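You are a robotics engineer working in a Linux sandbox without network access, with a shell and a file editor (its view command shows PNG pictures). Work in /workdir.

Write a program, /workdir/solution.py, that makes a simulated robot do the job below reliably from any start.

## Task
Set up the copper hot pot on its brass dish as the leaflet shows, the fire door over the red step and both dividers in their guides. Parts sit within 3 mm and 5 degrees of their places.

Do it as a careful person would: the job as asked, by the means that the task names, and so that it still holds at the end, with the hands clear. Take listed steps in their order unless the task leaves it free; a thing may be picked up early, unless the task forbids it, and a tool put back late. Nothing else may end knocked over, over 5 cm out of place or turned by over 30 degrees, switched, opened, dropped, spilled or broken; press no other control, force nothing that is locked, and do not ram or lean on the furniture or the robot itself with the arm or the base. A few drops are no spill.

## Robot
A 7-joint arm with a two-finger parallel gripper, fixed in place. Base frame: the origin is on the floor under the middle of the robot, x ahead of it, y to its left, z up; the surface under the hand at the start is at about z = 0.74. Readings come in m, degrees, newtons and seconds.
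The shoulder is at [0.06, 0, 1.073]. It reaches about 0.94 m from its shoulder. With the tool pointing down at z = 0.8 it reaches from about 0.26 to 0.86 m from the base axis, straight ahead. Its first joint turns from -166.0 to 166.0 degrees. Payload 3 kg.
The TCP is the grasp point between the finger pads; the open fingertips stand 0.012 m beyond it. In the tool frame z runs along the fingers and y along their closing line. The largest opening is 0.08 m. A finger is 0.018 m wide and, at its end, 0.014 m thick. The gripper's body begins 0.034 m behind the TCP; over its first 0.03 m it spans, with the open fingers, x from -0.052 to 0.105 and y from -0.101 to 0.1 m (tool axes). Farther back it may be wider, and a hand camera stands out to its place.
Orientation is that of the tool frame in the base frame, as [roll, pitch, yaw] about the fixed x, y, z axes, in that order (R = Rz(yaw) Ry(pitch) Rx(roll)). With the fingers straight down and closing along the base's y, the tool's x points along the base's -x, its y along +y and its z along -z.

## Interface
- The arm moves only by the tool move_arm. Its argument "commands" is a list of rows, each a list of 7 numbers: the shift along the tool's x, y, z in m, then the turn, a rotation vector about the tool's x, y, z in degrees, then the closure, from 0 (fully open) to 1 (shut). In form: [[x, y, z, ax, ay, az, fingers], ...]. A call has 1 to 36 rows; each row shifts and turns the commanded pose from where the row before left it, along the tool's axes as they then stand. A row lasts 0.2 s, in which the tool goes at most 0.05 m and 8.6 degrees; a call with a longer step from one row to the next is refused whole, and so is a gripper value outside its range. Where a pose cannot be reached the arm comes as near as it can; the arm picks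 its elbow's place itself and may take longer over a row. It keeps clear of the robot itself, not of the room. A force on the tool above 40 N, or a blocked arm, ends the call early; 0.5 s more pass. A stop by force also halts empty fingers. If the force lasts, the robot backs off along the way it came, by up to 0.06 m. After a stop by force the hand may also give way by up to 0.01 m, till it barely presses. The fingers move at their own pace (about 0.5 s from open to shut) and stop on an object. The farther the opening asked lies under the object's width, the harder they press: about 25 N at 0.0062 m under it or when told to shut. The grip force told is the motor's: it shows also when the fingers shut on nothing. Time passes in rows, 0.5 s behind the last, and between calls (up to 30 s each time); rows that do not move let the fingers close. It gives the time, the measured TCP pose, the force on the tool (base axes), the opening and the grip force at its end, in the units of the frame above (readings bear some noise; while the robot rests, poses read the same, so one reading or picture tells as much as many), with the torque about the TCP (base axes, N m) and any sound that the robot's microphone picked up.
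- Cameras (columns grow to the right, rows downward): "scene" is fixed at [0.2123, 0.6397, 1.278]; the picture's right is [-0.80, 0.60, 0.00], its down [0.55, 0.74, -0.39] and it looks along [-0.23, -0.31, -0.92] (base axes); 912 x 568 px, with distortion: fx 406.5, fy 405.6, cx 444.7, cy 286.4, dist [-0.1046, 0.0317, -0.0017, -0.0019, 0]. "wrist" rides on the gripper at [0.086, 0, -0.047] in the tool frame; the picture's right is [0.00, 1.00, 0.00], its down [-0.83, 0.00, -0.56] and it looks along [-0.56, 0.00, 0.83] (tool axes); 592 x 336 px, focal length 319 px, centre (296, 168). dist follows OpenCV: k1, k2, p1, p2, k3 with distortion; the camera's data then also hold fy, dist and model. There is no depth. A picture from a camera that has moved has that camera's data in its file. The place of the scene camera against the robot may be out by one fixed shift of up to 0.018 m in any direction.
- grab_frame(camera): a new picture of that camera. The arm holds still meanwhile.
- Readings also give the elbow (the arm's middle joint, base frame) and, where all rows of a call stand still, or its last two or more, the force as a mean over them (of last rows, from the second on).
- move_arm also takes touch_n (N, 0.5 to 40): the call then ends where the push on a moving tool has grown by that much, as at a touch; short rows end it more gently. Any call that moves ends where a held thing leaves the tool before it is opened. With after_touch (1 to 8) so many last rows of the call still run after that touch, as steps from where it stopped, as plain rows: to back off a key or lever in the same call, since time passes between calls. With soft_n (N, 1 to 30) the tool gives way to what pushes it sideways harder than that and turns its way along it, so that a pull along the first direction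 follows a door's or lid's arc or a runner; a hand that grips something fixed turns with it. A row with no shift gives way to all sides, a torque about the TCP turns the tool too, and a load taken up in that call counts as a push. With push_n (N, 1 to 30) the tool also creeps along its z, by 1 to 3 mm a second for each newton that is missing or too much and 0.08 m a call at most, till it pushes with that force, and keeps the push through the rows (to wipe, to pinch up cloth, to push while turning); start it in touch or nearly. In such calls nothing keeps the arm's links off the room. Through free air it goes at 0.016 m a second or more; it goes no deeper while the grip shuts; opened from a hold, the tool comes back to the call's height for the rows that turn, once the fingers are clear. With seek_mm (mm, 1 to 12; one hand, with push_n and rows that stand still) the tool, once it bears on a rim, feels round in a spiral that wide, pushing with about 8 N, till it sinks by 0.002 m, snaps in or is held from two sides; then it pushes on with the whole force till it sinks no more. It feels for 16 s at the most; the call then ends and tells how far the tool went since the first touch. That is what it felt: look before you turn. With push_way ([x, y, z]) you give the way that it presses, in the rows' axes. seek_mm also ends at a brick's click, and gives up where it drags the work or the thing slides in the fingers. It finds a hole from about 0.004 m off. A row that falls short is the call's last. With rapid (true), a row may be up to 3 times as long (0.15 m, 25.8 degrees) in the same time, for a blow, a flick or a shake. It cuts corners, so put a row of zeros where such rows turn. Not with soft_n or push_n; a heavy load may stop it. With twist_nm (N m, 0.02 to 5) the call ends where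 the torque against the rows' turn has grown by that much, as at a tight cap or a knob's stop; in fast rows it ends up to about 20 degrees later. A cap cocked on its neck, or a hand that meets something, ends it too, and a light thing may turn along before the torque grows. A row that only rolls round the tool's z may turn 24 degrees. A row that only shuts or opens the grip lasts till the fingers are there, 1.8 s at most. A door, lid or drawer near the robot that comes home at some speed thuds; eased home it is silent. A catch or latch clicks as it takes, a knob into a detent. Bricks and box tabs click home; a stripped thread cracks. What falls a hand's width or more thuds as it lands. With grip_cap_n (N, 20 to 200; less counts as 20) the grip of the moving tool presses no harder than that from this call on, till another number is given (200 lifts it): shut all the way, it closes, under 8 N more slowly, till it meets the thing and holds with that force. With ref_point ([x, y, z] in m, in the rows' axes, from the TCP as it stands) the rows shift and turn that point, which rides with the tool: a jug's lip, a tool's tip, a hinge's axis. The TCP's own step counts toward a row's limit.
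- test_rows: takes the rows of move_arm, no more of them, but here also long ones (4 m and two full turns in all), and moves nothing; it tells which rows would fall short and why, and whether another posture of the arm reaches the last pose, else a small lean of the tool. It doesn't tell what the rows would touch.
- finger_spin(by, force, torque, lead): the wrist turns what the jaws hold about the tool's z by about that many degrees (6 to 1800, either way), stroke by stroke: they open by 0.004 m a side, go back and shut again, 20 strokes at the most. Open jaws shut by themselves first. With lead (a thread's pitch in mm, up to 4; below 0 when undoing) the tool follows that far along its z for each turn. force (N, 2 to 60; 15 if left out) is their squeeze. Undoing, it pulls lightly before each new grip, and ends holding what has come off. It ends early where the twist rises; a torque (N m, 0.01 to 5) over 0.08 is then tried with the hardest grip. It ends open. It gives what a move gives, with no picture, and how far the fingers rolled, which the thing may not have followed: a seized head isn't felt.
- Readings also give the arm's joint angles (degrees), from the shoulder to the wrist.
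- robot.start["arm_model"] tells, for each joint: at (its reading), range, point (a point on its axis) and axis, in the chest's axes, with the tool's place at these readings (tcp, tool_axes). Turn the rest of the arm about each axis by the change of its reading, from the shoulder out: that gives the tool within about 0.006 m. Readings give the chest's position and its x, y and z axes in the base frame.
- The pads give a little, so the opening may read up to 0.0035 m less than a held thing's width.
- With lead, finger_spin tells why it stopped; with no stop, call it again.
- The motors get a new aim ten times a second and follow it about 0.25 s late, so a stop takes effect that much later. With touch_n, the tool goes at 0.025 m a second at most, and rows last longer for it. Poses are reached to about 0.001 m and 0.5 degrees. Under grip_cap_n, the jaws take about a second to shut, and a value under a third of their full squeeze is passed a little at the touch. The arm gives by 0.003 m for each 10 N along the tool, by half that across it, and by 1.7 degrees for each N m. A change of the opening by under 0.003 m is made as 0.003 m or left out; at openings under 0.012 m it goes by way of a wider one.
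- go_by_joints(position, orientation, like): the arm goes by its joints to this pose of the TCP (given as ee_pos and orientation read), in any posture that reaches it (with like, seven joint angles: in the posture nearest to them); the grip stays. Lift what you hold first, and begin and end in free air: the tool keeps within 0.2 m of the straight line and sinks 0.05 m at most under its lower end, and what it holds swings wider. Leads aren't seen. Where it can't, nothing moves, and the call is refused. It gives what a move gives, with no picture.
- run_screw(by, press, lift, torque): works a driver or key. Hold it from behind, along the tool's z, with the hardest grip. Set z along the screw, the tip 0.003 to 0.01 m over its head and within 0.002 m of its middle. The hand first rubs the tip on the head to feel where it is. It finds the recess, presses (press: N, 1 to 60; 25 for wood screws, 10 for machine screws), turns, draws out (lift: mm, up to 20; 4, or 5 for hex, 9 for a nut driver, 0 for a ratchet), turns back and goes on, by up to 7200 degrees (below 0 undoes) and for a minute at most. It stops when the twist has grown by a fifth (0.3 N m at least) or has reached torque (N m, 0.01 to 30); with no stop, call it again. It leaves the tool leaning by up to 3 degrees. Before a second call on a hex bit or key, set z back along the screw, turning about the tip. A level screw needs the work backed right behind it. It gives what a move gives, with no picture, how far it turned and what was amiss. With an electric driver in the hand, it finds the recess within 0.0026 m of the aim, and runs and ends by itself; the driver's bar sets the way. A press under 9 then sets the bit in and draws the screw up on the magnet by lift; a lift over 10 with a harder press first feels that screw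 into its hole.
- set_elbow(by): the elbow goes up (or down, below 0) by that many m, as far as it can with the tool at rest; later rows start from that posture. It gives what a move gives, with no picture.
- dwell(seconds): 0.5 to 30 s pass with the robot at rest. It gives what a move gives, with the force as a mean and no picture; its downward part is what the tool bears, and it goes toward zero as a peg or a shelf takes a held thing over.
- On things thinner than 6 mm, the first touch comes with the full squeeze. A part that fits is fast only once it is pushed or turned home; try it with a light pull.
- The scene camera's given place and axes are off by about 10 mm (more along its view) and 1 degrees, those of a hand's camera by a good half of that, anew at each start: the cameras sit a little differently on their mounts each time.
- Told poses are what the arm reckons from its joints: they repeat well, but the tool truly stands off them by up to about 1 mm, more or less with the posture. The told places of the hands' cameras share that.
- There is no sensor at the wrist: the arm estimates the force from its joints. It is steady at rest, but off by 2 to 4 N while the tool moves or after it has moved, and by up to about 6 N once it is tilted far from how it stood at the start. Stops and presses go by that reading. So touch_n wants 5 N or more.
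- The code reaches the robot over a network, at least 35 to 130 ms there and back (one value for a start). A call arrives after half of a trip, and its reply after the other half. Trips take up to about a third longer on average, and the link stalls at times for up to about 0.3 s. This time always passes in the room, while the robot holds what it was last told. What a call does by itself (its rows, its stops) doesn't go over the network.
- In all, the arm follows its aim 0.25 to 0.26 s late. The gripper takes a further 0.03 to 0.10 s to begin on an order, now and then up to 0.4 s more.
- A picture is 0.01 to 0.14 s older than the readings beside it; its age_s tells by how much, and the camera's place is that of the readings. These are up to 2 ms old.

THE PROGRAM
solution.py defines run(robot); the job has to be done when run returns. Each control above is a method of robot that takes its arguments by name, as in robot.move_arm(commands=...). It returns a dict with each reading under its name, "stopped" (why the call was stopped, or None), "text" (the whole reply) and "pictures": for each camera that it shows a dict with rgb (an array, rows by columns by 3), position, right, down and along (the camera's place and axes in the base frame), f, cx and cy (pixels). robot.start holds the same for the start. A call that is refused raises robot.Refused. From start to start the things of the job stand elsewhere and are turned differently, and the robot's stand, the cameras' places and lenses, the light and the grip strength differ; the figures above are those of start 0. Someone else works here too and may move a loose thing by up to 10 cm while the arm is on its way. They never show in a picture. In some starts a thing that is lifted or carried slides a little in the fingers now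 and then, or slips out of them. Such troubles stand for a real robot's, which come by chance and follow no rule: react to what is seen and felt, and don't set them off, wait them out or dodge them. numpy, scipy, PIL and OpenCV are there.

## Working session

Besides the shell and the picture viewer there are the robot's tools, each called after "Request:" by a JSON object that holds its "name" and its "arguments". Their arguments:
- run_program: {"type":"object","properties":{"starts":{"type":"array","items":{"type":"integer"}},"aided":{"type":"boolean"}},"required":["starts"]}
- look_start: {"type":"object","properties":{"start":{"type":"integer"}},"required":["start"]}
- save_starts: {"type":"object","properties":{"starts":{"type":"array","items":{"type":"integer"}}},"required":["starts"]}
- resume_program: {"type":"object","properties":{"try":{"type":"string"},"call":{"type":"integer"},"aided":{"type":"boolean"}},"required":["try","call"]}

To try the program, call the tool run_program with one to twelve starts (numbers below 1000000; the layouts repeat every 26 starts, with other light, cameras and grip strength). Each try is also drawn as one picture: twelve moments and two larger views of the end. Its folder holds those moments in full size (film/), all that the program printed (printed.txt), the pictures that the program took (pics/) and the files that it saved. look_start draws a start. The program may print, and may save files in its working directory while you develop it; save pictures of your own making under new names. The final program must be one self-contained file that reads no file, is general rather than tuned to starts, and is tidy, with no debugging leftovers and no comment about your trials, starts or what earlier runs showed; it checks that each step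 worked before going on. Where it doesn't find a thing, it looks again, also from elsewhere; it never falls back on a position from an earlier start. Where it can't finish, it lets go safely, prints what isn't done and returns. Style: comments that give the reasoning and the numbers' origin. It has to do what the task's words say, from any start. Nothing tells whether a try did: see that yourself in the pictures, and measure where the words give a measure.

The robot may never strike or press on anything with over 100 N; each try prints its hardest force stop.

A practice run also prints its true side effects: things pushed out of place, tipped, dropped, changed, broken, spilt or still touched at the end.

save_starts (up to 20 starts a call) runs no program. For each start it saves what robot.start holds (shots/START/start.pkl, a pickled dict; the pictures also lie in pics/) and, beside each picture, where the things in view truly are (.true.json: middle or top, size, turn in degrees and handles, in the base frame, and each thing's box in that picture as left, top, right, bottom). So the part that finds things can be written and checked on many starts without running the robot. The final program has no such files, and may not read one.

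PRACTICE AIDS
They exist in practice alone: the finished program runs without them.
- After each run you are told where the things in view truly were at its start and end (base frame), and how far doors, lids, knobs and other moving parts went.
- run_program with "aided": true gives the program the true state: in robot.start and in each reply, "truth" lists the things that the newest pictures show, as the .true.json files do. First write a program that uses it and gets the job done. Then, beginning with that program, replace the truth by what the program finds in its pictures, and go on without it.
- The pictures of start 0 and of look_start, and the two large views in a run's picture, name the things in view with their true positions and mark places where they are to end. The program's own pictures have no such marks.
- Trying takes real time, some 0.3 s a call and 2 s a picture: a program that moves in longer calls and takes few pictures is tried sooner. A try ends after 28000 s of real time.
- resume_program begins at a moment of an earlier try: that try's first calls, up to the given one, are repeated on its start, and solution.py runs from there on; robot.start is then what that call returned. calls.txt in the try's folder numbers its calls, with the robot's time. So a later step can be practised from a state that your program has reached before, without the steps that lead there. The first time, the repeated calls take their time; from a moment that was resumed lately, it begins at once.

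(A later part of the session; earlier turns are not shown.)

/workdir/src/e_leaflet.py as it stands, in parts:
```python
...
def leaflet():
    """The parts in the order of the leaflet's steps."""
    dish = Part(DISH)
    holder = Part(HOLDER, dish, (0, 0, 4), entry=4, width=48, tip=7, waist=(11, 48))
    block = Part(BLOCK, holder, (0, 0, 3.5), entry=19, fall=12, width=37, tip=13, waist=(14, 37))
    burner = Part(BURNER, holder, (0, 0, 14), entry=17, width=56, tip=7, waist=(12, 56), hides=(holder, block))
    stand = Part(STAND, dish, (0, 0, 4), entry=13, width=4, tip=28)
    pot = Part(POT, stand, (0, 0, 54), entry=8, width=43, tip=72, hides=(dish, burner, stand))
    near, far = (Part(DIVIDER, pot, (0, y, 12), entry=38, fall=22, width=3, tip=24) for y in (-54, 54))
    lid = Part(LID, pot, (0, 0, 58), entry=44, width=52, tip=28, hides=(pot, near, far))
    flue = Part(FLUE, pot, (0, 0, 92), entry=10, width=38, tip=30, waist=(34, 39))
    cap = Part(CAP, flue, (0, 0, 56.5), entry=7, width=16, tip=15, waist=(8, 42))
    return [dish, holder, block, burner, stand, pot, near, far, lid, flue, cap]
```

```bash
cd /workdir; cat src/f_table.py; cat dev/o6.py dev/off.py
```

```text
# ---------------------------------------------------------------- the table

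class Table:
    """The board, what is known to stand on it, and the room that this leaves."""

    WALL = -0.52   # in the board's frame; the true wall is some 0.05 m farther left

    def __init__(self):
        self.parts = leaflet()
        self.dish = self.parts[0]
        self.board = None   # its pose; its foot is the table's top
        self.racks = []     # the poses of dividers in the racks

    @property
    def top(self):
        """The height of the board's top."""
        return self.board.p[2] + BOARD.height

    def things(self, *but):
        """The shapes and poses of all that stands on the board, but for these parts."""
        found = [(shape, self.board * place) for shape, place in BOARD.fittings]
        for part in self.parts:
            if part.pose and part not in but:
                found.append((part.shape, part.pose))
                found += [(shape, part.pose * place) for shape, place in part.shape.fittings]
        return found

    def twins(self, part):
        """The other parts of its kind whose places are known."""
        return [p for p in self.parts if p.shape is part.shape and p is not part and p.pose]

    def room(self, points, *but):
        """How far the points are from the nearest thing, leaving out these parts."""
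        x, y, z = self.board.local(points).T
        # The table's top, the wall, and the leaflet, which stands 0.03 m behind the board's
        # left half and leans back.
        gaps = [z.min(), x.min() - self.WALL, np.maximum(0.2 + 0.3 * z - y, x - 0.1).min()]
        for shape, pose in [(BOARD, self.board)] + self.things(*but):
            rough = np.linalg.norm(points - pose(shape.middle), axis=1) - shape.span
            near = rough < 0.03
            gaps.append(shape.distance(pose.local(points[near])).min() if near.any() else rough.min())
        return min(gaps)

    def hand_room(self, tool, opening, but=None):
        return self.room(arm_points(tool, opening), but)

    def close_room(self, tool, opening, but):
        """The hand's room at a pose and on the last 18 mm before it, in steps that miss no thin rim."""
        shifts = [gap * way for gap in np.arange(0, 0.02, 0.003) for way in (UP, -tool.axis)][1:]
        return self.room((arm_points(tool, opening)[:, None] + shifts).reshape(-1, 3), but)

    def passage(self, tool, opening, but):
        """The hand's room on its ways to and from a pose: along its fingers, and straight up."""
        return min(self.hand_room(tool.shifted(rise * UP - back * tool.axis), opening, but)
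                   for back, rise in ((0.02, 0), (0.045, 0), (0.045, 0.04), (0, 0.02), (0, 0.045), (0, 0.07)))

    def relief(self, but):
        """A function that gives the height of what lies under points, leaving out one part."""
        pitch, corner = 0.003, np.array([-0.66, -0.39])
        cells = lattice(np.arange(0, 1.32, pitch) + corner[0], np.arange(0, 0.78, pitch) + corner[1], [0])
        heights = (np.abs(cells[:, :2]) < BOARD.half[:2]).all(axis=1) * BOARD.height
        cells, rises = self.board(cells), np.arange(0, 0.26, 0.002)
        for shape, pose in self.things(but):
            near = np.linalg.norm((cells - pose(shape.middle))[:, :2], axis=1) < shape.span
            solid = shape.distance(pose.local(cells[near, None] + UP * rises[:, None])) < pitch / 2
            heights[near] = np.maximum(heights[near], (rises * solid).max(axis=1) - MM)
        heights = heights.reshape(-1, len(np.arange(0, 0.78, pitch))) + self.board.p[2]

        def height(points):
            index = np.round((self.board.local(points)[..., :2] - corner) / pitch).astype(int)
            return heights[tuple(np.moveaxis(np.clip(index, 0, np.array(heights.shape) - 1), -1, 0))]
        return height

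    def free_places(self, part, near):
        """Points of the board where a part has room: roomy ones near a point first."""
        places = lattice(np.arange(-0.36, 0.37, 0.015), np.arange(-0.165, 0.17, 0.015), [BOARD.height])
        places = self.board(places[(np.abs(places[:, :2]) < BOARD.half[:2] - min(part.shape.span, 0.05)).all(axis=1)])
        gaps = np.full(len(places), 0.05)
        for shape, pose in self.things(part):
            middle = pose(shape.middle)
            radius = np.linalg.norm((pose(shape.hull) - middle)[:, :2], axis=1).max()
            gaps = np.minimum(gaps, np.linalg.norm((places - middle)[:, :2], axis=1) - radius - part.shape.span)
        worth = np.where(gaps > 0.005, 4 * gaps - np.linalg.norm(places - near, axis=1), -np.inf)
        return places[peaks(places, worth, 0.05, 12)]

    def free_spots(self, part, near):
        """Poses in which a part may be stood."""
        if part.shape is DIVIDER:
            return [rack for rack in self.racks if self.room(rack([[0, 0, 0.03]]), part) > 0.01]
        return [Pose(place) for place in self.free_places(part, near)]

    def over_dish(self, point, margin):
        return np.linalg.norm((point - self.dish.middle)[:2]) < DISH.radius + margin

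    # ------------------------------------------------------------ ways through the air

    def lowest(self, points):
        """How far the points must be over their present height to pass all things by 20 mm.

        That is enough for the arm's cutting corners and for a load that slides down a little.
        """
        least = self.top + 0.02 - points[:, 2].min()
        rise = least + 0.28
        while rise > least:
            spare = self.room(points + rise * UP) - 0.02
            if spare < 0.003:
                return rise
            rise -= spare
        return least

    def route(self, start, goal, outline, load=None, bow=0.0, skew=1.0):
        """Poses that lead over the things between two poses, and what that route costs.

        outline gives the points of the hand and its load for a pose. bow bends the route to
        one side, most of all early or late by skew. A load is kept as low as may be, and the
        cost is how far and how awkwardly it would fall, summed along the way.
        """
        way = between(start, goal, 0.025)
        shares = np.arange(1, len(way) + 1) / len(way)
        aside = bow * level(heading_of(goal.p - start.p) + 90)
        way = [tool.shifted(aside * np.sin(np.pi * share ** skew)) for tool, share in zip(way, shares)]
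        way = [start] + [tool.shifted(self.board.R[:, 0] * max(
            self.WALL + 0.02 - self.board.local(outline(tool))[:, 0].min(), 0)) for tool in way]
        own = np.array([tool.p[2] for tool in way])
        ground = own + [self.top - outline(tool)[:, 2].min() for tool in way]
        clear = own + [self.lowest(outline(tool)) for tool in way]
        # Parts up to 29 mm high are passed over wherever someone may have put them.
        unknown = max([0.029] + [p.shape.height for p in self.parts if not p.pose and p is not load])
        need = np.maximum(clear, ground + unknown + 0.011)
        need = np.maximum(need, np.maximum(np.r_[need[1:], 0], np.r_[0, need[:-1]]))
        keep = [0, -1] if load else slice(None)
        need[keep] = np.maximum(need, own)[keep]
        # No dipping between two high stretches.
        heights = np.minimum(np.maximum.accumulate(need), np.maximum.accumulate(need[::-1])[::-1])
        way = [Pose([*tool.p[:2], z], tool.R) for tool, z in zip(way, heights)]
        places = self.board.local(np.array([tool.p for tool in way]))
        astray = (np.abs(places[:, :2]) > BOARD.half[:2] - 0.03).any(axis=1) * 0.1
        risk = heights + clear - 2 * ground + astray + [bool(bow) and not reachable(tool) for tool in way]
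        cost = risk[1:] @ np.linalg.norm(np.diff(places[:, :2], axis=0), axis=1)
        return [drawn_in(tool) for tool in way] + [goal], cost


# ---------------------------------------------------------------- planning moves

# Take the part, at its pose start, with the grip and lower it to the goal, or so far short of
# it. It may first touch at the height entry over the goal; that is 0 on the open board.
Move = collections.namedtuple('Move', 'part grip goal entry short start', defaults=[None])


def first(count, things):
    return list(itertools.islice(things, count))


class Planner:
    """Works out moves on the table as it is known."""

    def __init__(self, table):
        self.table = table

    def move_to(self, part, grip, goals, entry=0.0, fall=0.0, spare=0.0):
        """The Move to the best of the goals, or None. The hand must pass all things by spare."""
        table = self.table
        goals = [goal for goal in goals
                 if all(reachable(goal.shifted(rise * UP) * grip.tool) for rise in (0, max(entry, 0.015) + 0.02))]
        goals.sort(key=lambda goal: awkwardness(goal * grip.tool))
        for short, goal in itertools.product(np.arange(0, fall + MM / 2, MM), goals):
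            tool = goal.shifted(short * UP) * grip.tool
            if (all(table.hand_room(tool, width, part) > 0.5 * MM for width in (grip.opening, grip.width))
                    and table.passage(tool, grip.opening, part) > spare
                    and table.close_room(tool, grip.opening, part) > 0.5 * MM):
                return Move(part, grip, goal, entry, short)
        return None

    def standing(self, part, grip, spots):
        """The Move that stands a part, held like this, on one of the spots."""
        shape = part.shape
        if shape is DIVIDER:
            # A rack is 13 mm high. Half of that holds it while it slides down the rest.
            goals = [spot * upright((0, 0, 0), a) for spot in spots for a in (0, 180)]
            return self.move_to(part, grip, goals, 0.014, 0.007, 0.003) if grip.lean < 66 else None
        # Where the hand cannot lean so far, a squat part may be let go on the edge of its
        # foot, at up to two thirds of the tilt from which it rights itself.
        for tilt in np.arange(0, min(shape.rights * 2 / 3, grip.lean + 1), 6):
            R = turn(unit(np.cross(grip.tool.axis, -UP)), tilt)
            if grip.lean - tilt < 66:
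                move = self.resting(part, grip, R, ([(spot.p, a) for a in range(0, 360, 30)] for spot in spots))
                if move:
                    return move
        return None

    def lying(self, part, grip, poses):
        """The Move that lays a part, held like this, on its side as one of these poses does."""
        down = grip.tool.axis * [1, part.shape is not DIVIDER, 0]
        if np.linalg.norm(down) < 0.5:
            return None
        R = turn(unit(np.cross(down, -UP)), part.shape.lies)
        return self.resting(part, grip, R, ([(pose(part.shape.middle), heading_of(pose.axis) - heading_of(R[:, 2]))]
                                            for pose in poses))

    def resting(self, part, grip, R, choices):
        """The Move that rests a part, tipped by R, on the board. Each choice lists places and yaws."""
        tipped = part.shape.posed(np.zeros(3), R)
        tipped = tipped.shifted(-UP * tipped(part.shape.hull)[:, 2].min())
        lack = -(tipped * grip.tool)(hand_points(grip.opening))[:, 2].min()
        # Held by its edges, a divider is let go a little over the board.
        fall = 0.002 * (part.shape is DIVIDER)
        for choice in choices if lack < fall - 0.5 * MM else ():
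            goals = [upright([*place[:2], self.table.top], yaw) * tipped for place, yaw in choice]
            move = self.move_to(part, grip, goals, 0.0, fall, 0.008)
            if move:
                return move
        return None

    def best_move(self, part, grips, onward):
        """The handiest Move with one of the grips, or None. onward gives the Move for a grip."""
        def usable(start, grip):
            tool, points = start * grip.tool, hand_points(grip.opening)
            return (tool.axis[2] < -0.5 and abs(tool.R[2, 1]) < 0.75 and reachable(tool) and not part.tried(tool)
                    and part.shape.distance(grip.tool(points[points[:, 2] < -0.03])).min() > 0.002)

        # The block is the same at both ends, so either will do for its top.
        starts = [part.pose] + [BLOCK.flipped(part.pose)] * (part.shape is BLOCK)
        priced = [(awkwardness(start * grip.tool) + grip.cost, start, grip)
                  for start in starts for grip in grips if usable(start, grip)]
        least, best = np.inf, None
        for cost, start, grip in sorted(priced, key=lambda choice: choice[0]):
            if cost >= least:
                break
            tool = start * grip.tool
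            room = np.inf
            for measure in (self.table.hand_room, self.table.passage, self.table.close_room):
                room = min(room, measure(tool, grip.opening, part)) if room > 0 else room
            # Places are known to about 1.5 mm. So 3 mm of room cost as much as a lean of
            # 14 degrees or a fall of 12 mm into the seat, and 8 mm cost nothing.
            cost += max(8 - room / MM, 0) ** 2 / 6
            move = room > 0 and cost < least and onward(grip)
            if move:
                # Letting go of a tilted part is a risk too.
                cost += move.short / 0.003 + (move.goal.tilt / 4 if move.goal.tilt < 80 else 0)
                if cost < least:
                    least, best = cost, move._replace(start=start)
        return best

    def move_in(self, part):
        """The Move that takes a part straight to its seat."""
        goals = part.goals()
        return self.best_move(part, part.grips(), lambda grip: self.move_to(part, grip, goals, part.entry, part.fall))

    def move_up(self, part, spots):
        """The Move that stands a part on one of the spots."""
        return self.best_move(part, part.grips() + part.rescue_grips(), lambda grip: self.standing(part, grip, spots))

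    def move_round(self, part, spots):
        """The Move that lays a part on its side, so turned that it can then be stood up."""
        @functools.lru_cache
        def poses():
            places = self.table.free_places(part, part.middle)[:4]
            # It is easiest to take with its top toward the robot and a little to one side.
            lying = (part.shape.posed(place, turn(UP, azimuth(place) + bearing) @ turn([0, 1, 0], part.shape.lies))
                     for bearing in (120, 150, 90, 225, 60, 270) for place in places)
            lying = (pose.shifted(UP * (self.table.top - pose(part.shape.hull)[:, 2].min())) for pose in lying)
            return first(3, (pose for pose in lying if self.table.room(pose(part.shape.hull), part) > -MM
                             and part.suppose(pose, self.move_up, part, spots)))
        return self.best_move(part, part.rescue_grips() + part.grips(), lambda grip: self.lying(part, grip, poses()))

    def own_move(self, part, direct=True):
        """The Move that puts a part in, or else stands or turns it so that this can follow."""
        move = direct and self.move_in(part)
        if not move:
            spots = self.table.free_spots(part, part.middle)
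            spots = first(4, (spot for spot in spots if part.suppose(spot, self.move_in, part)))
            move = spots and (self.move_up(part, spots) or self.move_round(part, spots))
        return move

    def hindrances(self, part):
        """The loose parts without any one of which this part could be moved, the nearest first."""
        others = [p for p in self.table.parts if p.pose and not p.placed and p is not part and p.shape is not DIVIDER]
        others.sort(key=lambda p: p.shape.distance(p.pose.local(part.middle)))
        return (other for other in others if other.suppose(None, self.own_move, part))

    def move_away(self, other, part):
        """The Move that takes another part out of this one's way."""
        spots = self.table.free_spots(other, other.middle + 0.1 * unit(other.middle - part.middle))
        return self.move_up(other, first(2, (spot for spot in spots if other.suppose(spot, self.own_move, part))))


# offline planning through the whole job on each layout
exec(open('/workdir/dev/off.py').read())
def layout(k):
    b,ps=pickle.load(open('/workdir/dev/cache/%d.pkl'%k,'rb')); T=Table(); T.board=Pose(*b)
    for p,q in zip(T.parts,ps): p.pose=Pose(*q)
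    for p,r in zip([p for p in T.parts if p.shape is DIVIDER],RACKS): p.pose=T.board*r
    T.dish.placed=True; T.racks=[T.board*r for r in RACKS]
    return T
if __name__=='__main__':
  for k in list(range(26))[int(sys.argv[1])::2]:
    T=layout(k); P=Planner(T); o='%2d'%k; t0=time.time()
    for p in T.parts[1:]:
        m=P.own_move(p)
        if not m: o+=' [%s STUCK]'%p.name
        elif not m.entry: o+=' [%s regrip]'%p.name
        else:
            t=m.start*m.grip.tool; a,b,c=angle_between(t.axis,-UP),m.short*1000,1000*T.hand_room(t,m.grip.opening,p)
            if a>20 or b>8 or c<5: o+=' %s %.0f°/%.0f/%.0f'%(p.name[-4:],a,b,c)
        p.pose=p.place(); p.placed=True
    print(o,'%.0fs'%(time.time()-t0),flush=True)
import pickle,sys,time,glob,os
os.environ['OMP_NUM_THREADS']='1';os.environ['OPENBLAS_NUM_THREADS']='1'
for f in sorted(glob.glob('/workdir/src/[a-z]_*.py')): exec(compile(open(f).read(),f,'exec'))
cv2.setNumThreads(1)
np.set_printoptions(precision=1,suppress=True,linewidth=200)
SH={s.name:s for s in (DISH,HOLDER,BLOCK,BURNER,STAND,POT,DIVIDER,LID,FLUE,CAP)}
class Fake:
    start=dict(ee_pos=[.4,.4,1],orientation=[180,0,180],grip_width=.08)
def load(d):
    L=pickle.load(open(d+'/log.pkl','rb'))
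    if len(L[-1]['wood'])==2:
        w=max(View(l['pic'],l['w'],Optics()).wood_tint() for l in L if l['name']=='calibrate')[1]
        for l in L: l['wood']=w
    return L
def job_at(l,poses=True):
    j=Job(Fake()); j.optics.slip=Pose(*l['slip']); j.optics.wood=l['wood']; j.table.board=Pose(*l['board']); j.parts=j.table.parts; j.dish=j.table.dish
    for p,(n,pose,placed) in zip(j.parts,l['parts']):
        if pose is not None and (poses or p is j.dish): p.pose=Pose(*pose); p.placed=placed
    j.table.racks=[j.table.board*r for r in RACKS]
    if l["load"]: j.load=next(p for p in j.parts if p.name==l['load'][0] and not p.pose); j.grip=Grip(Pose(*l["load"][1:]).inverse(),0.04)
    return j
def view_of(j,l):
    v=View(l['pic'],l['w'],j.optics); v.blockers=[(p.shape,p.pose) for p in j.parts if p.placed]; return v
def truth(ls,name,near):
    c=[t for l in ls for t in l['truth'] if t['name']==name]
    return min(c,key=lambda t:np.linalg.norm(np.array(t['centre'])-near)) if c else None
def draw(view,items,sc=2,crop=None,keyed=True):
    im=cv2.resize(view.rgb[...,::-1].astype(np.uint8),None,fx=sc,fy=sc,interpolation=cv2.INTER_CUBIC if sc>=1 else cv2.INTER_AREA)
    for shape,pose in items:
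        _,px,_=view.trace(shape,pose,keyed)
        for u in px: cv2.circle(im,tuple(int(round(x)) for x in (u+.5)*sc-.5),1 if sc>1.5 else 0,(0,255,0) if view.open[view.cells(u)] else (0,0,255),-1)
    if crop:
        c=(view.project(items[0][1](items[0][0].middle))*sc).astype(int); im=cv2.getRectSubPix(im,(crop,crop),(float(np.clip(c[0],0,im.shape[1])),float(np.clip(c[1],0,im.shape[0]-crop/2))))
    return im
def sheet(ims,cols,f='/tmp/a.png'):
    ims=list(ims)
    while len(ims)%cols: ims.append(ims[0]*0)
    cv2.imwrite(f,np.vstack([np.hstack(ims[i:i+cols]) for i in range(0,len(ims),cols)]))
RUNS=sorted(glob.glob('/workdir/runs/01[12]_start*'))
```

```bash
cd /workdir; cat src/h_job.py
```

```text
# ---------------------------------------------------------------- the job

class Job:
    def __init__(self, robot):
        self.robot, self.arm, self.optics, self.table = robot, Arm(robot), Optics(), Table()
        self.finder, self.planner = Finder(self.table), Planner(self.table)
        self.load = None      # the part in the hand
        self.grip = None      # how it is held

    @property
    def hold(self):
        """The load's pose in the tool frame."""
        return self.grip.tool.inverse()

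    def outline(self, tool):
        """Points on the outside of the hand and its load, with the tool at this pose."""
        points = arm_points(tool, self.arm.held or WIDE)
        return np.concatenate([points, (tool * self.hold)(self.load.shape.hull)]) if self.load else points

    def travel(self, goal):
        """Take the empty hand to a pose, over the things in between."""
        if self.arm.tangled:
            self.arm.untangle()
        self.arm.move(*self.table.route(self.arm.tool, goal, self.outline)[0], stride=0.045)

    def carry(self, goal):
        """Lift the load clear and take it to a pose, by the route on which a fall would do least harm."""
        lifted = drawn_in(self.arm.tool.shifted(0.03 * UP))
        bends = [(0, 1), *itertools.product((-0.04, 0.04, -0.08, 0.08), (0.5, 1, 2))]
        way, _ = min((self.table.route(lifted, goal, self.outline, self.load, *bend) for bend in bends),
                     key=lambda route: route[1])
        self.arm.move(lifted, stride=0.008)
        self.arm.move(*way, stride=0.03)

    # ------------------------------------------------------------ looking

    def picture(self):
        return View(self.robot.grab_frame(camera='wrist')['pictures']['wrist'], self.arm.width, self.optics)

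    def look(self, target, side, distance, pitch=56):
        """A picture of a point from a side, which counts from the board's far side.

        Where the hand has no room there, it goes round and back as little as it needs.
        """
        bearing = wrap(self.table.board.yaw + 90 - azimuth(target)) + side
        changes = itertools.product(np.arange(0, 0.2, 0.02), np.arange(-105, 106, 15))
        for back, aside in sorted(changes, key=lambda c: c[0] / 0.02 + abs(c[1]) / 10):
            tool = viewpoint(target, np.clip(bearing + aside, BEARINGS[0] + 15, BEARINGS[1] - 15),
                             distance + back, pitch)
            if reachable(tool) and self.table.hand_room(tool, WIDE) > 0.025:
                self.arm.opening = WIDE
                self.travel(tool)
                return self.picture()
        raise Trouble('there is no room to look at it')

    def find_dish(self):
        """Sweep round from high up till the dish shows, and guess the board from it."""
        arm, table = self.arm, self.table
        start = azimuth(np.array(self.robot.start['ee_pos']))
        # The hand starts over the table. From there it goes to the robot's front first, and
        # never far behind the robot, where the room is unknown.
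        for heading in [start, *np.clip(start + np.array([-35, 35, -70, 70]) * np.sign(start), -110, 110)]:
            arm.move(Pose([*arm.tool.p[:2], 1.08], arm.tool.R),
                     Pose([*(SHOULDER + 0.46 * level(heading))[:2], 1.08], pointing_down(heading)))
            view = self.picture()
            self.optics.wood = view.wood_tint()[1]
            # The table is at about 0.74 m, the board 12 mm thick.
            places = cloud(0.42, 0.006) + [*(SHOULDER + 0.62 * level(heading))[:2], 0.752]
            for i in peaks(places, view.scan(DISH, np.eye(3), places + DISH.middle), 0.05, 3):
                match = search(DISH, [view], [Pose(places[i])], cloud(0.009, 0.003, 0.018), 0.003, LEVEL)
                if match.believable and match.edges > 0.45 and match.seen > 0.7:
                    table.dish.pose = upright(match.pose.p, best_yaw(DISH, match.pose, [view]).yaw)
                    table.board = table.dish.pose * DISH_ON_BOARD.inverse()
                    return
        raise Trouble('it is nowhere to be seen')

    def calibrate(self):
        """Find the camera's slip on its mount from how the dish looks from all sides."""
        dish = self.table.dish
        views = [self.look(dish.middle, side, distance, pitch) for side, distance, pitch
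                 in ((-75, 0.25, 56), (0, 0.28, 42), (10, 0.2, 56), (90, 0.24, 72), (170, 0.25, 56))]
        self.optics.wood = max(view.wood_tint() for view in views)[1]
        firsts = [search(DISH, [view], [dish.pose], cloud(0.03, 0.003, 0.018), 0.003, LEVEL).pose
                  for view in views]
        firsts = [best_yaw(DISH, pose, [view]) for pose, view in zip(firsts, views)]
        pose = refine(DISH, upright(firsts[0].p, firsts[0].yaw), views, (0.03, 0.03, 0.03, 1e-3, 1e-3, 20),
                      reaches=(2, 4, 3, 2, 1.5, 1.5, 1.5), firsts=firsts)
        if min(Match(DISH, pose, [view]).edges for view in views) < 0.45:
            self.optics.slip = Pose()
            raise Trouble('its pictures do not agree')
        dish.pose, dish.placed = pose, True
        self.table.board = pose * DISH_ON_BOARD.inverse()

    def overview(self, side):
        """Three pictures that together show the whole board and the table round it."""
        targets = self.table.board(lattice([-0.26, 0, 0.26], [-0.065], [0.03]))
        distances = np.linalg.norm(targets - self.arm.tool.p, axis=1)
        return [self.look(target, side, 0.38, 62) for target in targets[::1 if distances[0] < distances[2] else -1]]

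    def survey(self, views):
        """Find the parts, the big ones first."""
        for part in sorted(self.table.parts, key=lambda p: -p.shape.radius):
            part.pose = part.pose or self.finder.spot(part, views)[0]

    def get_bearings(self):
        """Find the dish, the camera's slip, the board's outline and all the parts."""
        table = self.table
        self.find_dish()
        self.calibrate()
        views = self.overview(0)
        starts = [table.board * upright((0, 0, 0), a) for a in (0, -2, 2, -5, 5)]
        table.board = search(BOARD, views, starts, cloud(0.11, 0.004), 0.004, FLAT).pose
        table.racks = [table.board * rack for rack in RACKS]
        self.finder.notice(views)
        self.survey(views)
        return True

    def seek(self, part):
        """Search for a missing part: round its last place first, then on the whole table."""
        finder, pose, worth = self.finder, None, 0
        # Each new search looks from other sides.
        aside = (0, 70, -45, 130)[part.searches % 4]
        part.searches += 1
        if part.last is not None:
            views = [self.look(part.last, aside + side, 0.33, 62) for side in (25, -25)]
            finder.notice(views)
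            pose, worth = finder.spot(part, views, part.last)
        for side in (0, 50, -50):
            if worth > SURE or (pose and side):
                break
            views = self.overview(side)
            finder.notice(views)
            pose, worth = max((pose, worth), finder.spot(part, views), key=lambda find: find[1])
        part.pose = pose

    def locate(self, part):
        """Measure a part closely from two sides, and give the pictures."""
        for sides in ((55, -55), (100, -10), (140, 30)):
            if not part.pose:
                self.seek(part)
            if not part.pose:
                raise Trouble('it is nowhere to be seen')
            views = [self.look(part.middle, side, 0.15 + part.shape.radius) for side in sides]
            match = self.finder.measure(part, views)
            # Each picture must show it there, or it was moved between them.
            if match.believable and min(Match(part.shape, match.pose, [v]).edges for v in views) > 0.3:
                part.pose, part.last, part.searches = match.pose, None, 0
                if part.shape is DIVIDER:
                    self.finder.settle(part)
                return views
            part.misses.append(part.middle)
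            part.lose()
        raise Trouble('its pictures do not agree')

    def check_others(self, part, views):
        """Stop the step if these pictures show that another part has been moved."""
        known = [p for p in self.table.parts if p.pose]
        self.finder.notice(views, but=part)
        if not all(p.pose for p in known):
            raise Trouble('things round it have changed')

    # ------------------------------------------------------------ handling

    def approach(self, part, grip, views):
        """Bring the fingers to 45 mm from the grip and take a last look."""
        shape, tool = part.shape, part.pose * grip.tool
        self.arm.opening = grip.opening
        for _ in range(2):
            self.travel(drawn_in(tool.shifted(-0.045 * tool.axis)))
            if not self.arm.tangled:
                break
        view = self.picture()
        self.check_others(part, [view])
        self.finder.aim(views + [view], part)
        again = Match(shape, refine(shape, part.pose, [view], (0.003, 0.003, 0.001, 1, 1, 1)), [view])
        if again.edges < (0.5 if again.colour < 0.35 else 0.3) or np.linalg.norm(again.pose.p - part.pose.p) > 0.003:
            part.lose()
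            raise Trouble('it is no longer where it was')
        part.pose = refine(shape, part.pose, views + [view], reaches=(2, 1.5, 1.5))
        if shape is DIVIDER:
            self.finder.settle(part)

    def take(self, part, grip):
        """Close the fingers on the part with this grip."""
        arm, tool = self.arm, part.pose * grip.tool
        arm.move(tool.shifted(-0.03 * tool.axis), stride=0.01)
        if arm.feel(tool, 0.003, 8, 0.003) > 0.003:
            part.failures.append(tool)
            raise Trouble('the fingers met something on their way down')
        if part.shape is DIVIDER and abs(part.pose.R[2, 0]) > 0.9999:
            # It lies flat and is only 3 mm thick: the fingertips go on till they feel what it lies on.
            arm.feel(tool.shifted(-0.004 * UP), MM / 2, 6, 0.004)
            part.pose = part.pose.shifted(UP * (arm.tool.p[2] - tool.p[2] + MM / 2))
        arm.set_fingers(0)
        # The pads give by up to 3.5 mm, and more on a narrow edge.
        if not max(grip.width - 0.006, grip.width / 2) < arm.width < grip.width + 0.004:
            part.failures.append(tool)
            arm.set_fingers(grip.opening)
            raise Trouble('the fingers did not close on it')
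        # Closing centres the part between the pads; along them it stays as it stood.
        hold = grip.tool.inverse()
        hold = hold.shifted((arm.tool.local(part.pose.p) - hold.p) * [1, 0, 1])
        arm.held, self.load, self.grip, part.pose = arm.width, part, Grip(hold.inverse(), grip.width), None

    def lower(self, move):
        """Lower the load by touch to the move's goal.

        Where it meets a rim on its way, it is tried again 1.5 mm to each side. If it is past
        the rim and gets no deeper from any side, it has slid down in the fingers and is home.
        """
        arm, tool = self.arm, move.goal * self.grip.tool
        asides = [np.zeros(3)] + [1.5 * MM * level(move.goal.yaw + a) for a in (0, 180, 90, 270)]
        over, stops = move.entry + 0.004, []
        for aside in asides:
            arm.feel(tool.shifted(aside + max(over, 0.006) * UP), 0.004, 12, 0.002)
            arm.feel(tool.shifted(aside + (move.short or -0.003) * UP), MM, 6, 0.003 if move.short else 0.005)
            stops.append(arm.tool.p[2] - tool.p[2])
            slid = len(stops) == len(asides) and stops[-1] < min(move.entry - 0.003, min(stops) + 0.002)
            if stops[-1] < move.short + 0.003 or slid or not move.entry:
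                return
            over = max(move.entry, stops[-1]) + 0.004
            arm.move(tool.shifted(aside + over * UP), stride=0.008)
        raise Trouble('it does not go in')

    def deliver(self, move):
        """Carry the load to the move's goal, let go and back away."""
        goal = move.goal
        self.carry(goal.shifted((max(move.entry, 0.015) + 0.02) * UP) * self.grip.tool)
        self.lower(move)
        self.arm.set_fingers(self.grip.opening)
        # What is let go on the edge of its foot falls back on it.
        self.load.pose = upright([*goal.p[:2], self.table.top], goal.yaw) if 5 < goal.tilt < 50 else goal
        self.load.seatings += bool(move.entry)
        self.load = None
        self.arm.back_off()

    # ------------------------------------------------------------ the steps

    def check_stack(self):
        """After a knock: follow the dish, should it have slid, and doubt the parts in sight on it."""
        dish, stack = self.table.dish, [p for p in self.table.parts[1:] if p.placed]
        hidden = [other for part in stack for other in part.hides]
        if dish not in hidden:
            match = self.finder.measure(dish, [self.look(dish.middle, side, 0.235) for side in (55, -55)])
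            # Less than 1.5 mm and 2 degrees is within what two pictures can tell.
            if match.believable and (np.linalg.norm((match.pose.p - dish.pose.p)[:2]) > 1.5 * MM
                                     or abs(wrap(match.pose.yaw - dish.pose.yaw)) > 2):
                slide = upright([*match.pose.p[:2], dish.pose.p[2]], match.pose.yaw) * dish.pose.inverse()
                for part in [dish] + stack:
                    part.pose = slide * part.pose
        for part in stack:
            part.placed, part.knocked = part in hidden, part not in hidden

    def make(self, move, views):
        """Carry out a move, if there is one, and tell whether there was."""
        if move:
            move.part.pose = move.start
            self.approach(move.part, move.grip, views)
            self.take(move.part, move.grip)
            self.deliver(move)
        return bool(move)

    def make_room(self, part):
        """Take away the loose part that keeps the hand from this one."""
        for other in self.planner.hindrances(part):
            views = self.locate(other)
            if self.make(self.planner.move_away(other, part), views):
                return
        raise Trouble('there is no way to take hold of it')

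    def fit_in(self, part):
        """See whether the part sits in its place. If it does not, bring it there or nearer to that."""
        table, planner = self.table, self.planner
        for other in table.parts:
            if not other.pose and other is not part and other.searches < 2:
                self.seek(other)
        views = self.locate(part)
        self.check_others(part, views)
        twin = next((p for p in table.twins(part) if not p.placed), None)
        if part.seated():
            part.placed, part.knocked = True, False
        elif part.knocked:
            # A broad part that lies on the stack hides it, and so is first put aside.
            hides = part.shape.radius > 0.027 and table.over_dish(part.middle, 0)
            if not (hides and self.make(planner.own_move(part, direct=False), views)):
                part.knocked = False
                self.check_stack()
        elif twin and twin.pose.tilt < 20 < part.pose.tilt:
            # A divider that stands goes first, which frees its rack for the fallen one.
            part.pose, twin.pose = twin.pose, part.pose
        elif not self.make(planner.own_move(part), views):
            self.make_room(part)

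    def recover(self):
        """After trouble: get the hand empty and up out of the way."""
        arm, table = self.arm, self.table
        if self.load and table.over_dish(arm.tool.p, self.load.shape.radius + 0.02):
            self.load.knocked = True
        move = arm.held and self.planner.standing(self.load, self.grip, table.free_spots(self.load, arm.tool.p))
        if move:
            with contextlib.suppress(Trouble):
                self.deliver(move)
        if arm.held:
            # With no better place for it, lower it where it is till it rests on something.
            with contextlib.suppress(Trouble):
                arm.feel(Pose([*arm.tool.p[:2], table.top], arm.tool.R), 0.003, 6, 0.002)
                arm.set_fingers(self.grip.opening)
        if self.load:
            self.load.last = np.array([*(arm.tool * self.hold)(self.load.shape.middle)[:2], table.top])
            self.load = None
        with contextlib.suppress(Trouble):
            arm.back_off()

    def attempt(self, name, step, *arguments):
        """Take a step and tell whether it is done; where it goes wrong, say why and recover."""
        try:
            return step(*arguments)
        except (Trouble, self.robot.Refused) as trouble:
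            print(f'{name}: {trouble}')
            self.recover()
            return False

    def next_part(self):
        """The first part that is not in its place; but after a knock the stack is gone through from the top."""
        knocked = [p for p in self.table.parts if p.knocked]
        return next(iter(knocked[::-1] + [p for p in self.table.parts if not p.placed]), None)

    def work(self):
        """Work through the leaflet till all is in place, or a part has had all its tries."""
        if not any(self.attempt(DISH.name, self.get_bearings) for _ in range(3)):
            return
        tries = collections.Counter()
        for part in iter(self.next_part, None):
            tries[part] += 1
            if tries[part] > 14 or part.searches > 4:
                return
            self.attempt(part.name, self.fit_in, part)


def run(robot):
    job = Job(robot)
    job.work()
    job.recover()
    left = [part.name for part in job.table.parts if not part.placed]
    print('Not done. Not in place: ' + ', '.join(left) if left else 'The hot pot is set up.')
```

```bash
cd /workdir; cat src/g_finder.py
```

```text
# ---------------------------------------------------------------- finding parts in pictures

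SURE = 25   # a find that is worth more needs no comparing with others


class Finder:
    """Finds the table's parts in pictures."""

    def __init__(self, table):
        self.table = table

    def aim(self, views, part):
        """Let the pictures allow for all that may hide this part."""
        for view in views:
            view.blockers = self.table.things(part)

    def attitudes(self, part, fallen):
        """The ways in which a part may be turned: a few as a rule, but any after a fall.

        They lie so close together that no point of the part is more than about 8 mm off.
        """
        shape = part.shape
        known = [R @ part.pose.R for R in leanings([0, 8], 8)] if part.pose else []
        if shape is DIVIDER:
            loose = [R @ turn(UP, a) @ turn([0, 1, 0], 90)
                     for R in leanings([0, 20, 40, 60, 80], 25) for a in range(0, 90, 15)]
            return known + [self.table.board.R] + loose * fallen
        if shape.radius < 0.05:
            return known + (leanings(range(0, 181, 18), 20) if fallen else leanings([0, 14, 28, 90], 16))
        if fallen and shape is not DISH:
            return known + (leanings(range(0, 91, 10), 11) if shape is STAND else leanings(range(0, 65, 8), 9))
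        return known + leanings([0, 6, 12], 8)

    def fit(self, part, views, starts, span):
        """The best Match of a part within span of the poses to start from."""
        shape, fallen = part.shape, part.last is not None
        self.aim(views, part)
        matches = [search(shape, views, starts, cloud(span, 0.003, 0.009), 0.003, keep=4 + len(starts) // 40)]
        if part.pose:
            matches.append(search(shape, views, [part.pose], cloud(5 * MM, MM, MM), MM, NEAR))
        pose = max(matches, key=lambda m: m.score).pose
        if fallen:
            # A finer round, also with the other ends that it may have come to rest on.
            for pose in [pose] + [shape.flipped(pose, degrees) for degrees in shape.flips]:
                starts = [pose.turned(R, pose(shape.middle)) for R in leanings([0, 7], 8)]
                matches.append(search(shape, views, starts, cloud(0.006, 0.002, 0.004), 0.002, keep=2))
        if shape.keys is not None:
            matches = [Match(shape, refine(shape, best_yaw(shape, m.pose, views), views), views)
                       for m in (matches if fallen else [max(matches, key=lambda m: m.score)])]
        # In doubt it stands the right way up.
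        match = max(matches, key=lambda m: m.score * (1 + 0.05 * m.pose.axis[2]))
        if fallen:
            match.believable &= self.possible(part, match.pose) and self.covered(part, match.pose, views) < match.score / 3
        if shape is BLOCK and match.pose.tilt > 90:
            match.pose = shape.flipped(match.pose)
        return match

    def measure(self, part, views):
        """The best Match of a part in close pictures of the place where it should be."""
        turns = self.attitudes(part, part.last is not None)
        return self.fit(part, views, [part.shape.posed(part.middle, R) for R in turns], 0.018)

    def covered(self, part, pose, views):
        """How much of the bigger parts' score a part at this pose would hide.

        Where they show right through it, its edges are only borrowed from them.
        """
        total = 0
        for other in self.table.parts:
            if other.pose and other not in self.lesser(part):
                for sign, extra in ((1, []), (-1, [(part.shape, pose)])):
                    for view in views:
                        view.blockers = self.table.things(part, other) + extra
                    total += sign * Match(other.shape, other.pose, views).score
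        self.aim(views, part)
        return total

    def places(self, part, near):
        """Where a part may be: within 0.14 m of a point, or else anywhere beside the others.
        Their height is halfway between the table's and the board's."""
        places = self.table.board(lattice(np.arange(-0.5, 0.5, 0.006), np.arange(-0.24, 0.24, 0.006), [0.009]))
        if near is not None:
            return places[np.linalg.norm((places - near)[:, :2], axis=1) < 0.14]
        for other in self.table.parts:
            if other.pose and other is not part and other.shape is not DIVIDER:
                places = places[np.linalg.norm((places - other.middle)[:, :2], axis=1) > other.shape.radius]
        return places

    def outline_leads(self, part, views, places, turns, relief):
        """Groups of poses at which the pictures show something of the part's outline.

        It is tried on the board, and with a relief also on top of what stands there.
        """
        shape, found = part.shape, []
        for R in turns:
            hull = (shape.hull - shape.middle) @ R.T
            middles = places - UP * hull[:, 2].min()
            if relief:
                rises = (relief(middles[:, None] + hull[::3]) - hull[::3, 2]).max(axis=1) - middles[:, 2]
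                middles = np.concatenate([middles, (middles + rises[:, None] * UP)[rises > 0.008]])
            scores = sum(view.scan(shape, R, middles) for view in views)
            found += [(scores[i], middles[i], R) for i in peaks(middles, scores, 0.03, 6)]
        found.sort(key=lambda lead: -lead[0])
        middles = np.array([middle for _, middle, _ in found])
        return [first(8, (shape.posed(middle, R) for _, middle, R in found if np.linalg.norm(middle - middles[i]) < 0.02))
                for i in peaks(middles, np.array([score for score, _, _ in found]), 0.02, 6)]

    def leads(self, part, views, near):
        """Groups of poses from which to start fits for a missing part, the likeliest first."""
        table, shape = self.table, part.shape
        places, turns = self.places(part, near), self.attitudes(part, part.last is not None)
        relief = table.relief(part) if near is not None else None
        if shape is DIVIDER:
            yield from ([rack] for rack in table.free_spots(part, None))
        if relief and part.base and part.base.placed:
            yield [part.place()]
        if shape.radius < 0.05:
            # Small parts show best by their colour.
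            feet = places
            if relief:
                rises = relief(places) - places[:, 2]
                feet = np.concatenate([places, (places + rises[:, None] * UP)[rises > 0.008]])
            for i in peaks(feet, spots(shape, views, feet + shape.middle), 0.03, 8):
                poses = [shape.posed(feet[i], R) for R in turns]
                yield [pose.shifted(UP * (feet[i, 2] - pose(shape.hull)[:, 2].min())) for pose in poses]
        if relief:
            yield from self.outline_leads(part, views, places, turns, relief)
        elif shape.radius > 0.05:
            # Far from where it fell, a big part stands, or has rolled there.
            rough = leanings([0, 90] if shape is STAND and part.last is not None else [0], 11)
            for group in self.outline_leads(part, views, places, rough, None):
                yield group + [shape.posed(group[0](shape.middle), R) for R in self.attitudes(part, False)]

    def spot(self, part, views, near=None):
        """The likeliest pose of a missing part in these pictures, or None, and what that is worth."""
        best, found = 3, None   # a divider seen from afar, the faintest part, is worth 4 or more
        for starts in self.leads(part, views, near):
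            match = self.fit(part, views, starts, 0.015)
            # What a close look has not borne out counts half each time, and what would be
            # partly hidden by other things counts only for its share that is not.
            misses = sum(np.linalg.norm(match.pose(part.shape.middle) - miss) < 0.025 for miss in part.misses)
            for view in views:
                view.blockers = []
            bare = match.count / max(Match(part.shape, match.pose, views).count, 1)
            worth = match.score * (match.edges - CHANCE) * bare / 2 ** misses
            if match.believable and worth > best and self.possible(part, match.pose):
                best, found = worth, match.pose
                if worth > SURE:
                    break
        return found, best

    def lesser(self, part):
        """The part and those smaller than it, which its fall may have knocked out of their places."""
        return [p for p in self.table.parts if p.shape.radius < part.shape.radius and p.base] + [part]

    def possible(self, part, pose):
        """Whether a part could rest so: neither afloat, nor sunk in, nor in another's place."""
        table, shape = self.table, part.shape
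        points = pose(np.concatenate([shape.hull, shape.edges[:, 0]]))
        if part.last is None or shape is DIVIDER:
            free = table.room(points, part) > -0.008   # racks and guides are taken for solid
        else:
            # The walls are thin: what reaches through one is told by no small shift setting it free.
            free = any(table.room(points + shift, *self.lesser(part)) > -MM for shift in cloud(0.004, 0.002, 0.006))
        return (free and table.room(points, part) < 0.008
                and all(np.linalg.norm(twin.middle - pose(shape.middle)) > 0.015 for twin in table.twins(part)))

    def settle(self, divider):
        """A divider that lies rests on what is under it; one in a rack shows where the slot is."""
        table, pose = self.table, divider.pose
        if pose.tilt > 60:
            if abs(pose.R[2, 0]) > 0.99 and divider.middle[2] < table.top + 0.004:
                pose = pose.turned(swing(pose.R[:, 0], np.sign(pose.R[2, 0]) * UP), divider.middle)
            divider.pose = pose.shifted(-UP * table.room(pose(DIVIDER.hull), divider))
        table.racks = [Pose([*pose.p[:2], rack.p[2]], rack.R)
                       if np.linalg.norm(divider.middle - rack(DIVIDER.middle)) < 0.004 else rack for rack in table.racks]

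    def notice(self, views, but=None):
        """Give up the places of loose parts which these pictures should show and do not.

        The dish counts as loose till the first part sits on it.
        """
        parts = self.table.parts
        for part in [p for p in parts if not p.placed and not p.knocked] + [self.table.dish] * (not parts[1].placed):
            if not part.pose or part is but:
                continue
            self.aim(views, part)
            sight = Match(part.shape, part.pose, views)
            if sight.count < 60 or sight.seen < 0.3:
                continue
            pose = refine(part.shape, part.pose, views, NEAR, reaches=(6, 4, 2, 1.5))
            match = max(sight, Match(part.shape, pose, views), key=lambda m: m.score)
            shifted = np.linalg.norm(match.pose(part.shape.middle) - part.middle)
            # Bright metal mirrors its neighbours, so a wrong colour counts only with weak edges.
            if match.edges < (0.55 if match.colour < 0.35 else 0.3) or (part.placed and shifted > 0.004):
                print(f'{part.name}: it has been moved')
                part.lose()
            elif match.believable and not part.placed:
                part.pose = match.pose
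```

```bash
cd /workdir; sed -i 's/entry=4, width=48, tip=7,/entry=4, width=48, tip=10,/' src/e_leaflet.py; (timeout 500 python3 dev/o6.py 0 > /tmp/o1 2>&1 &  timeout 500 python3 dev/o6.py 1 > /tmp/o2 2>&1; wait); cat /tmp/o1 /tmp/o2
```

```text
 0  lid 25°/0/21 2s
 2 lder 0°/0/1 2s
 4 3s
 6  lid 24°/0/28 2s
 8  lid 40°/0/11 4s
10 [fuel block regrip] 11s
12 3s
14 3s
16 lder 1°/0/3 2s
18  lid 32°/0/27 4s
20 4s
22 2s
24  lid 26°/0/26 pipe 0°/0/5 4s
 1 3s
 3 ider 0°/0/5 4s
 5  lid 32°/0/27 3s
 7 lder 26°/0/8 ider 0°/0/2 3s
 9 4s
11 3s
13 ider 8°/11/4  lid 40°/0/12 4s
15 4s
17 4s
19 pipe 0°/0/4 3s
21 pipe 24°/0/22 2s
23 4s
25 4s
```

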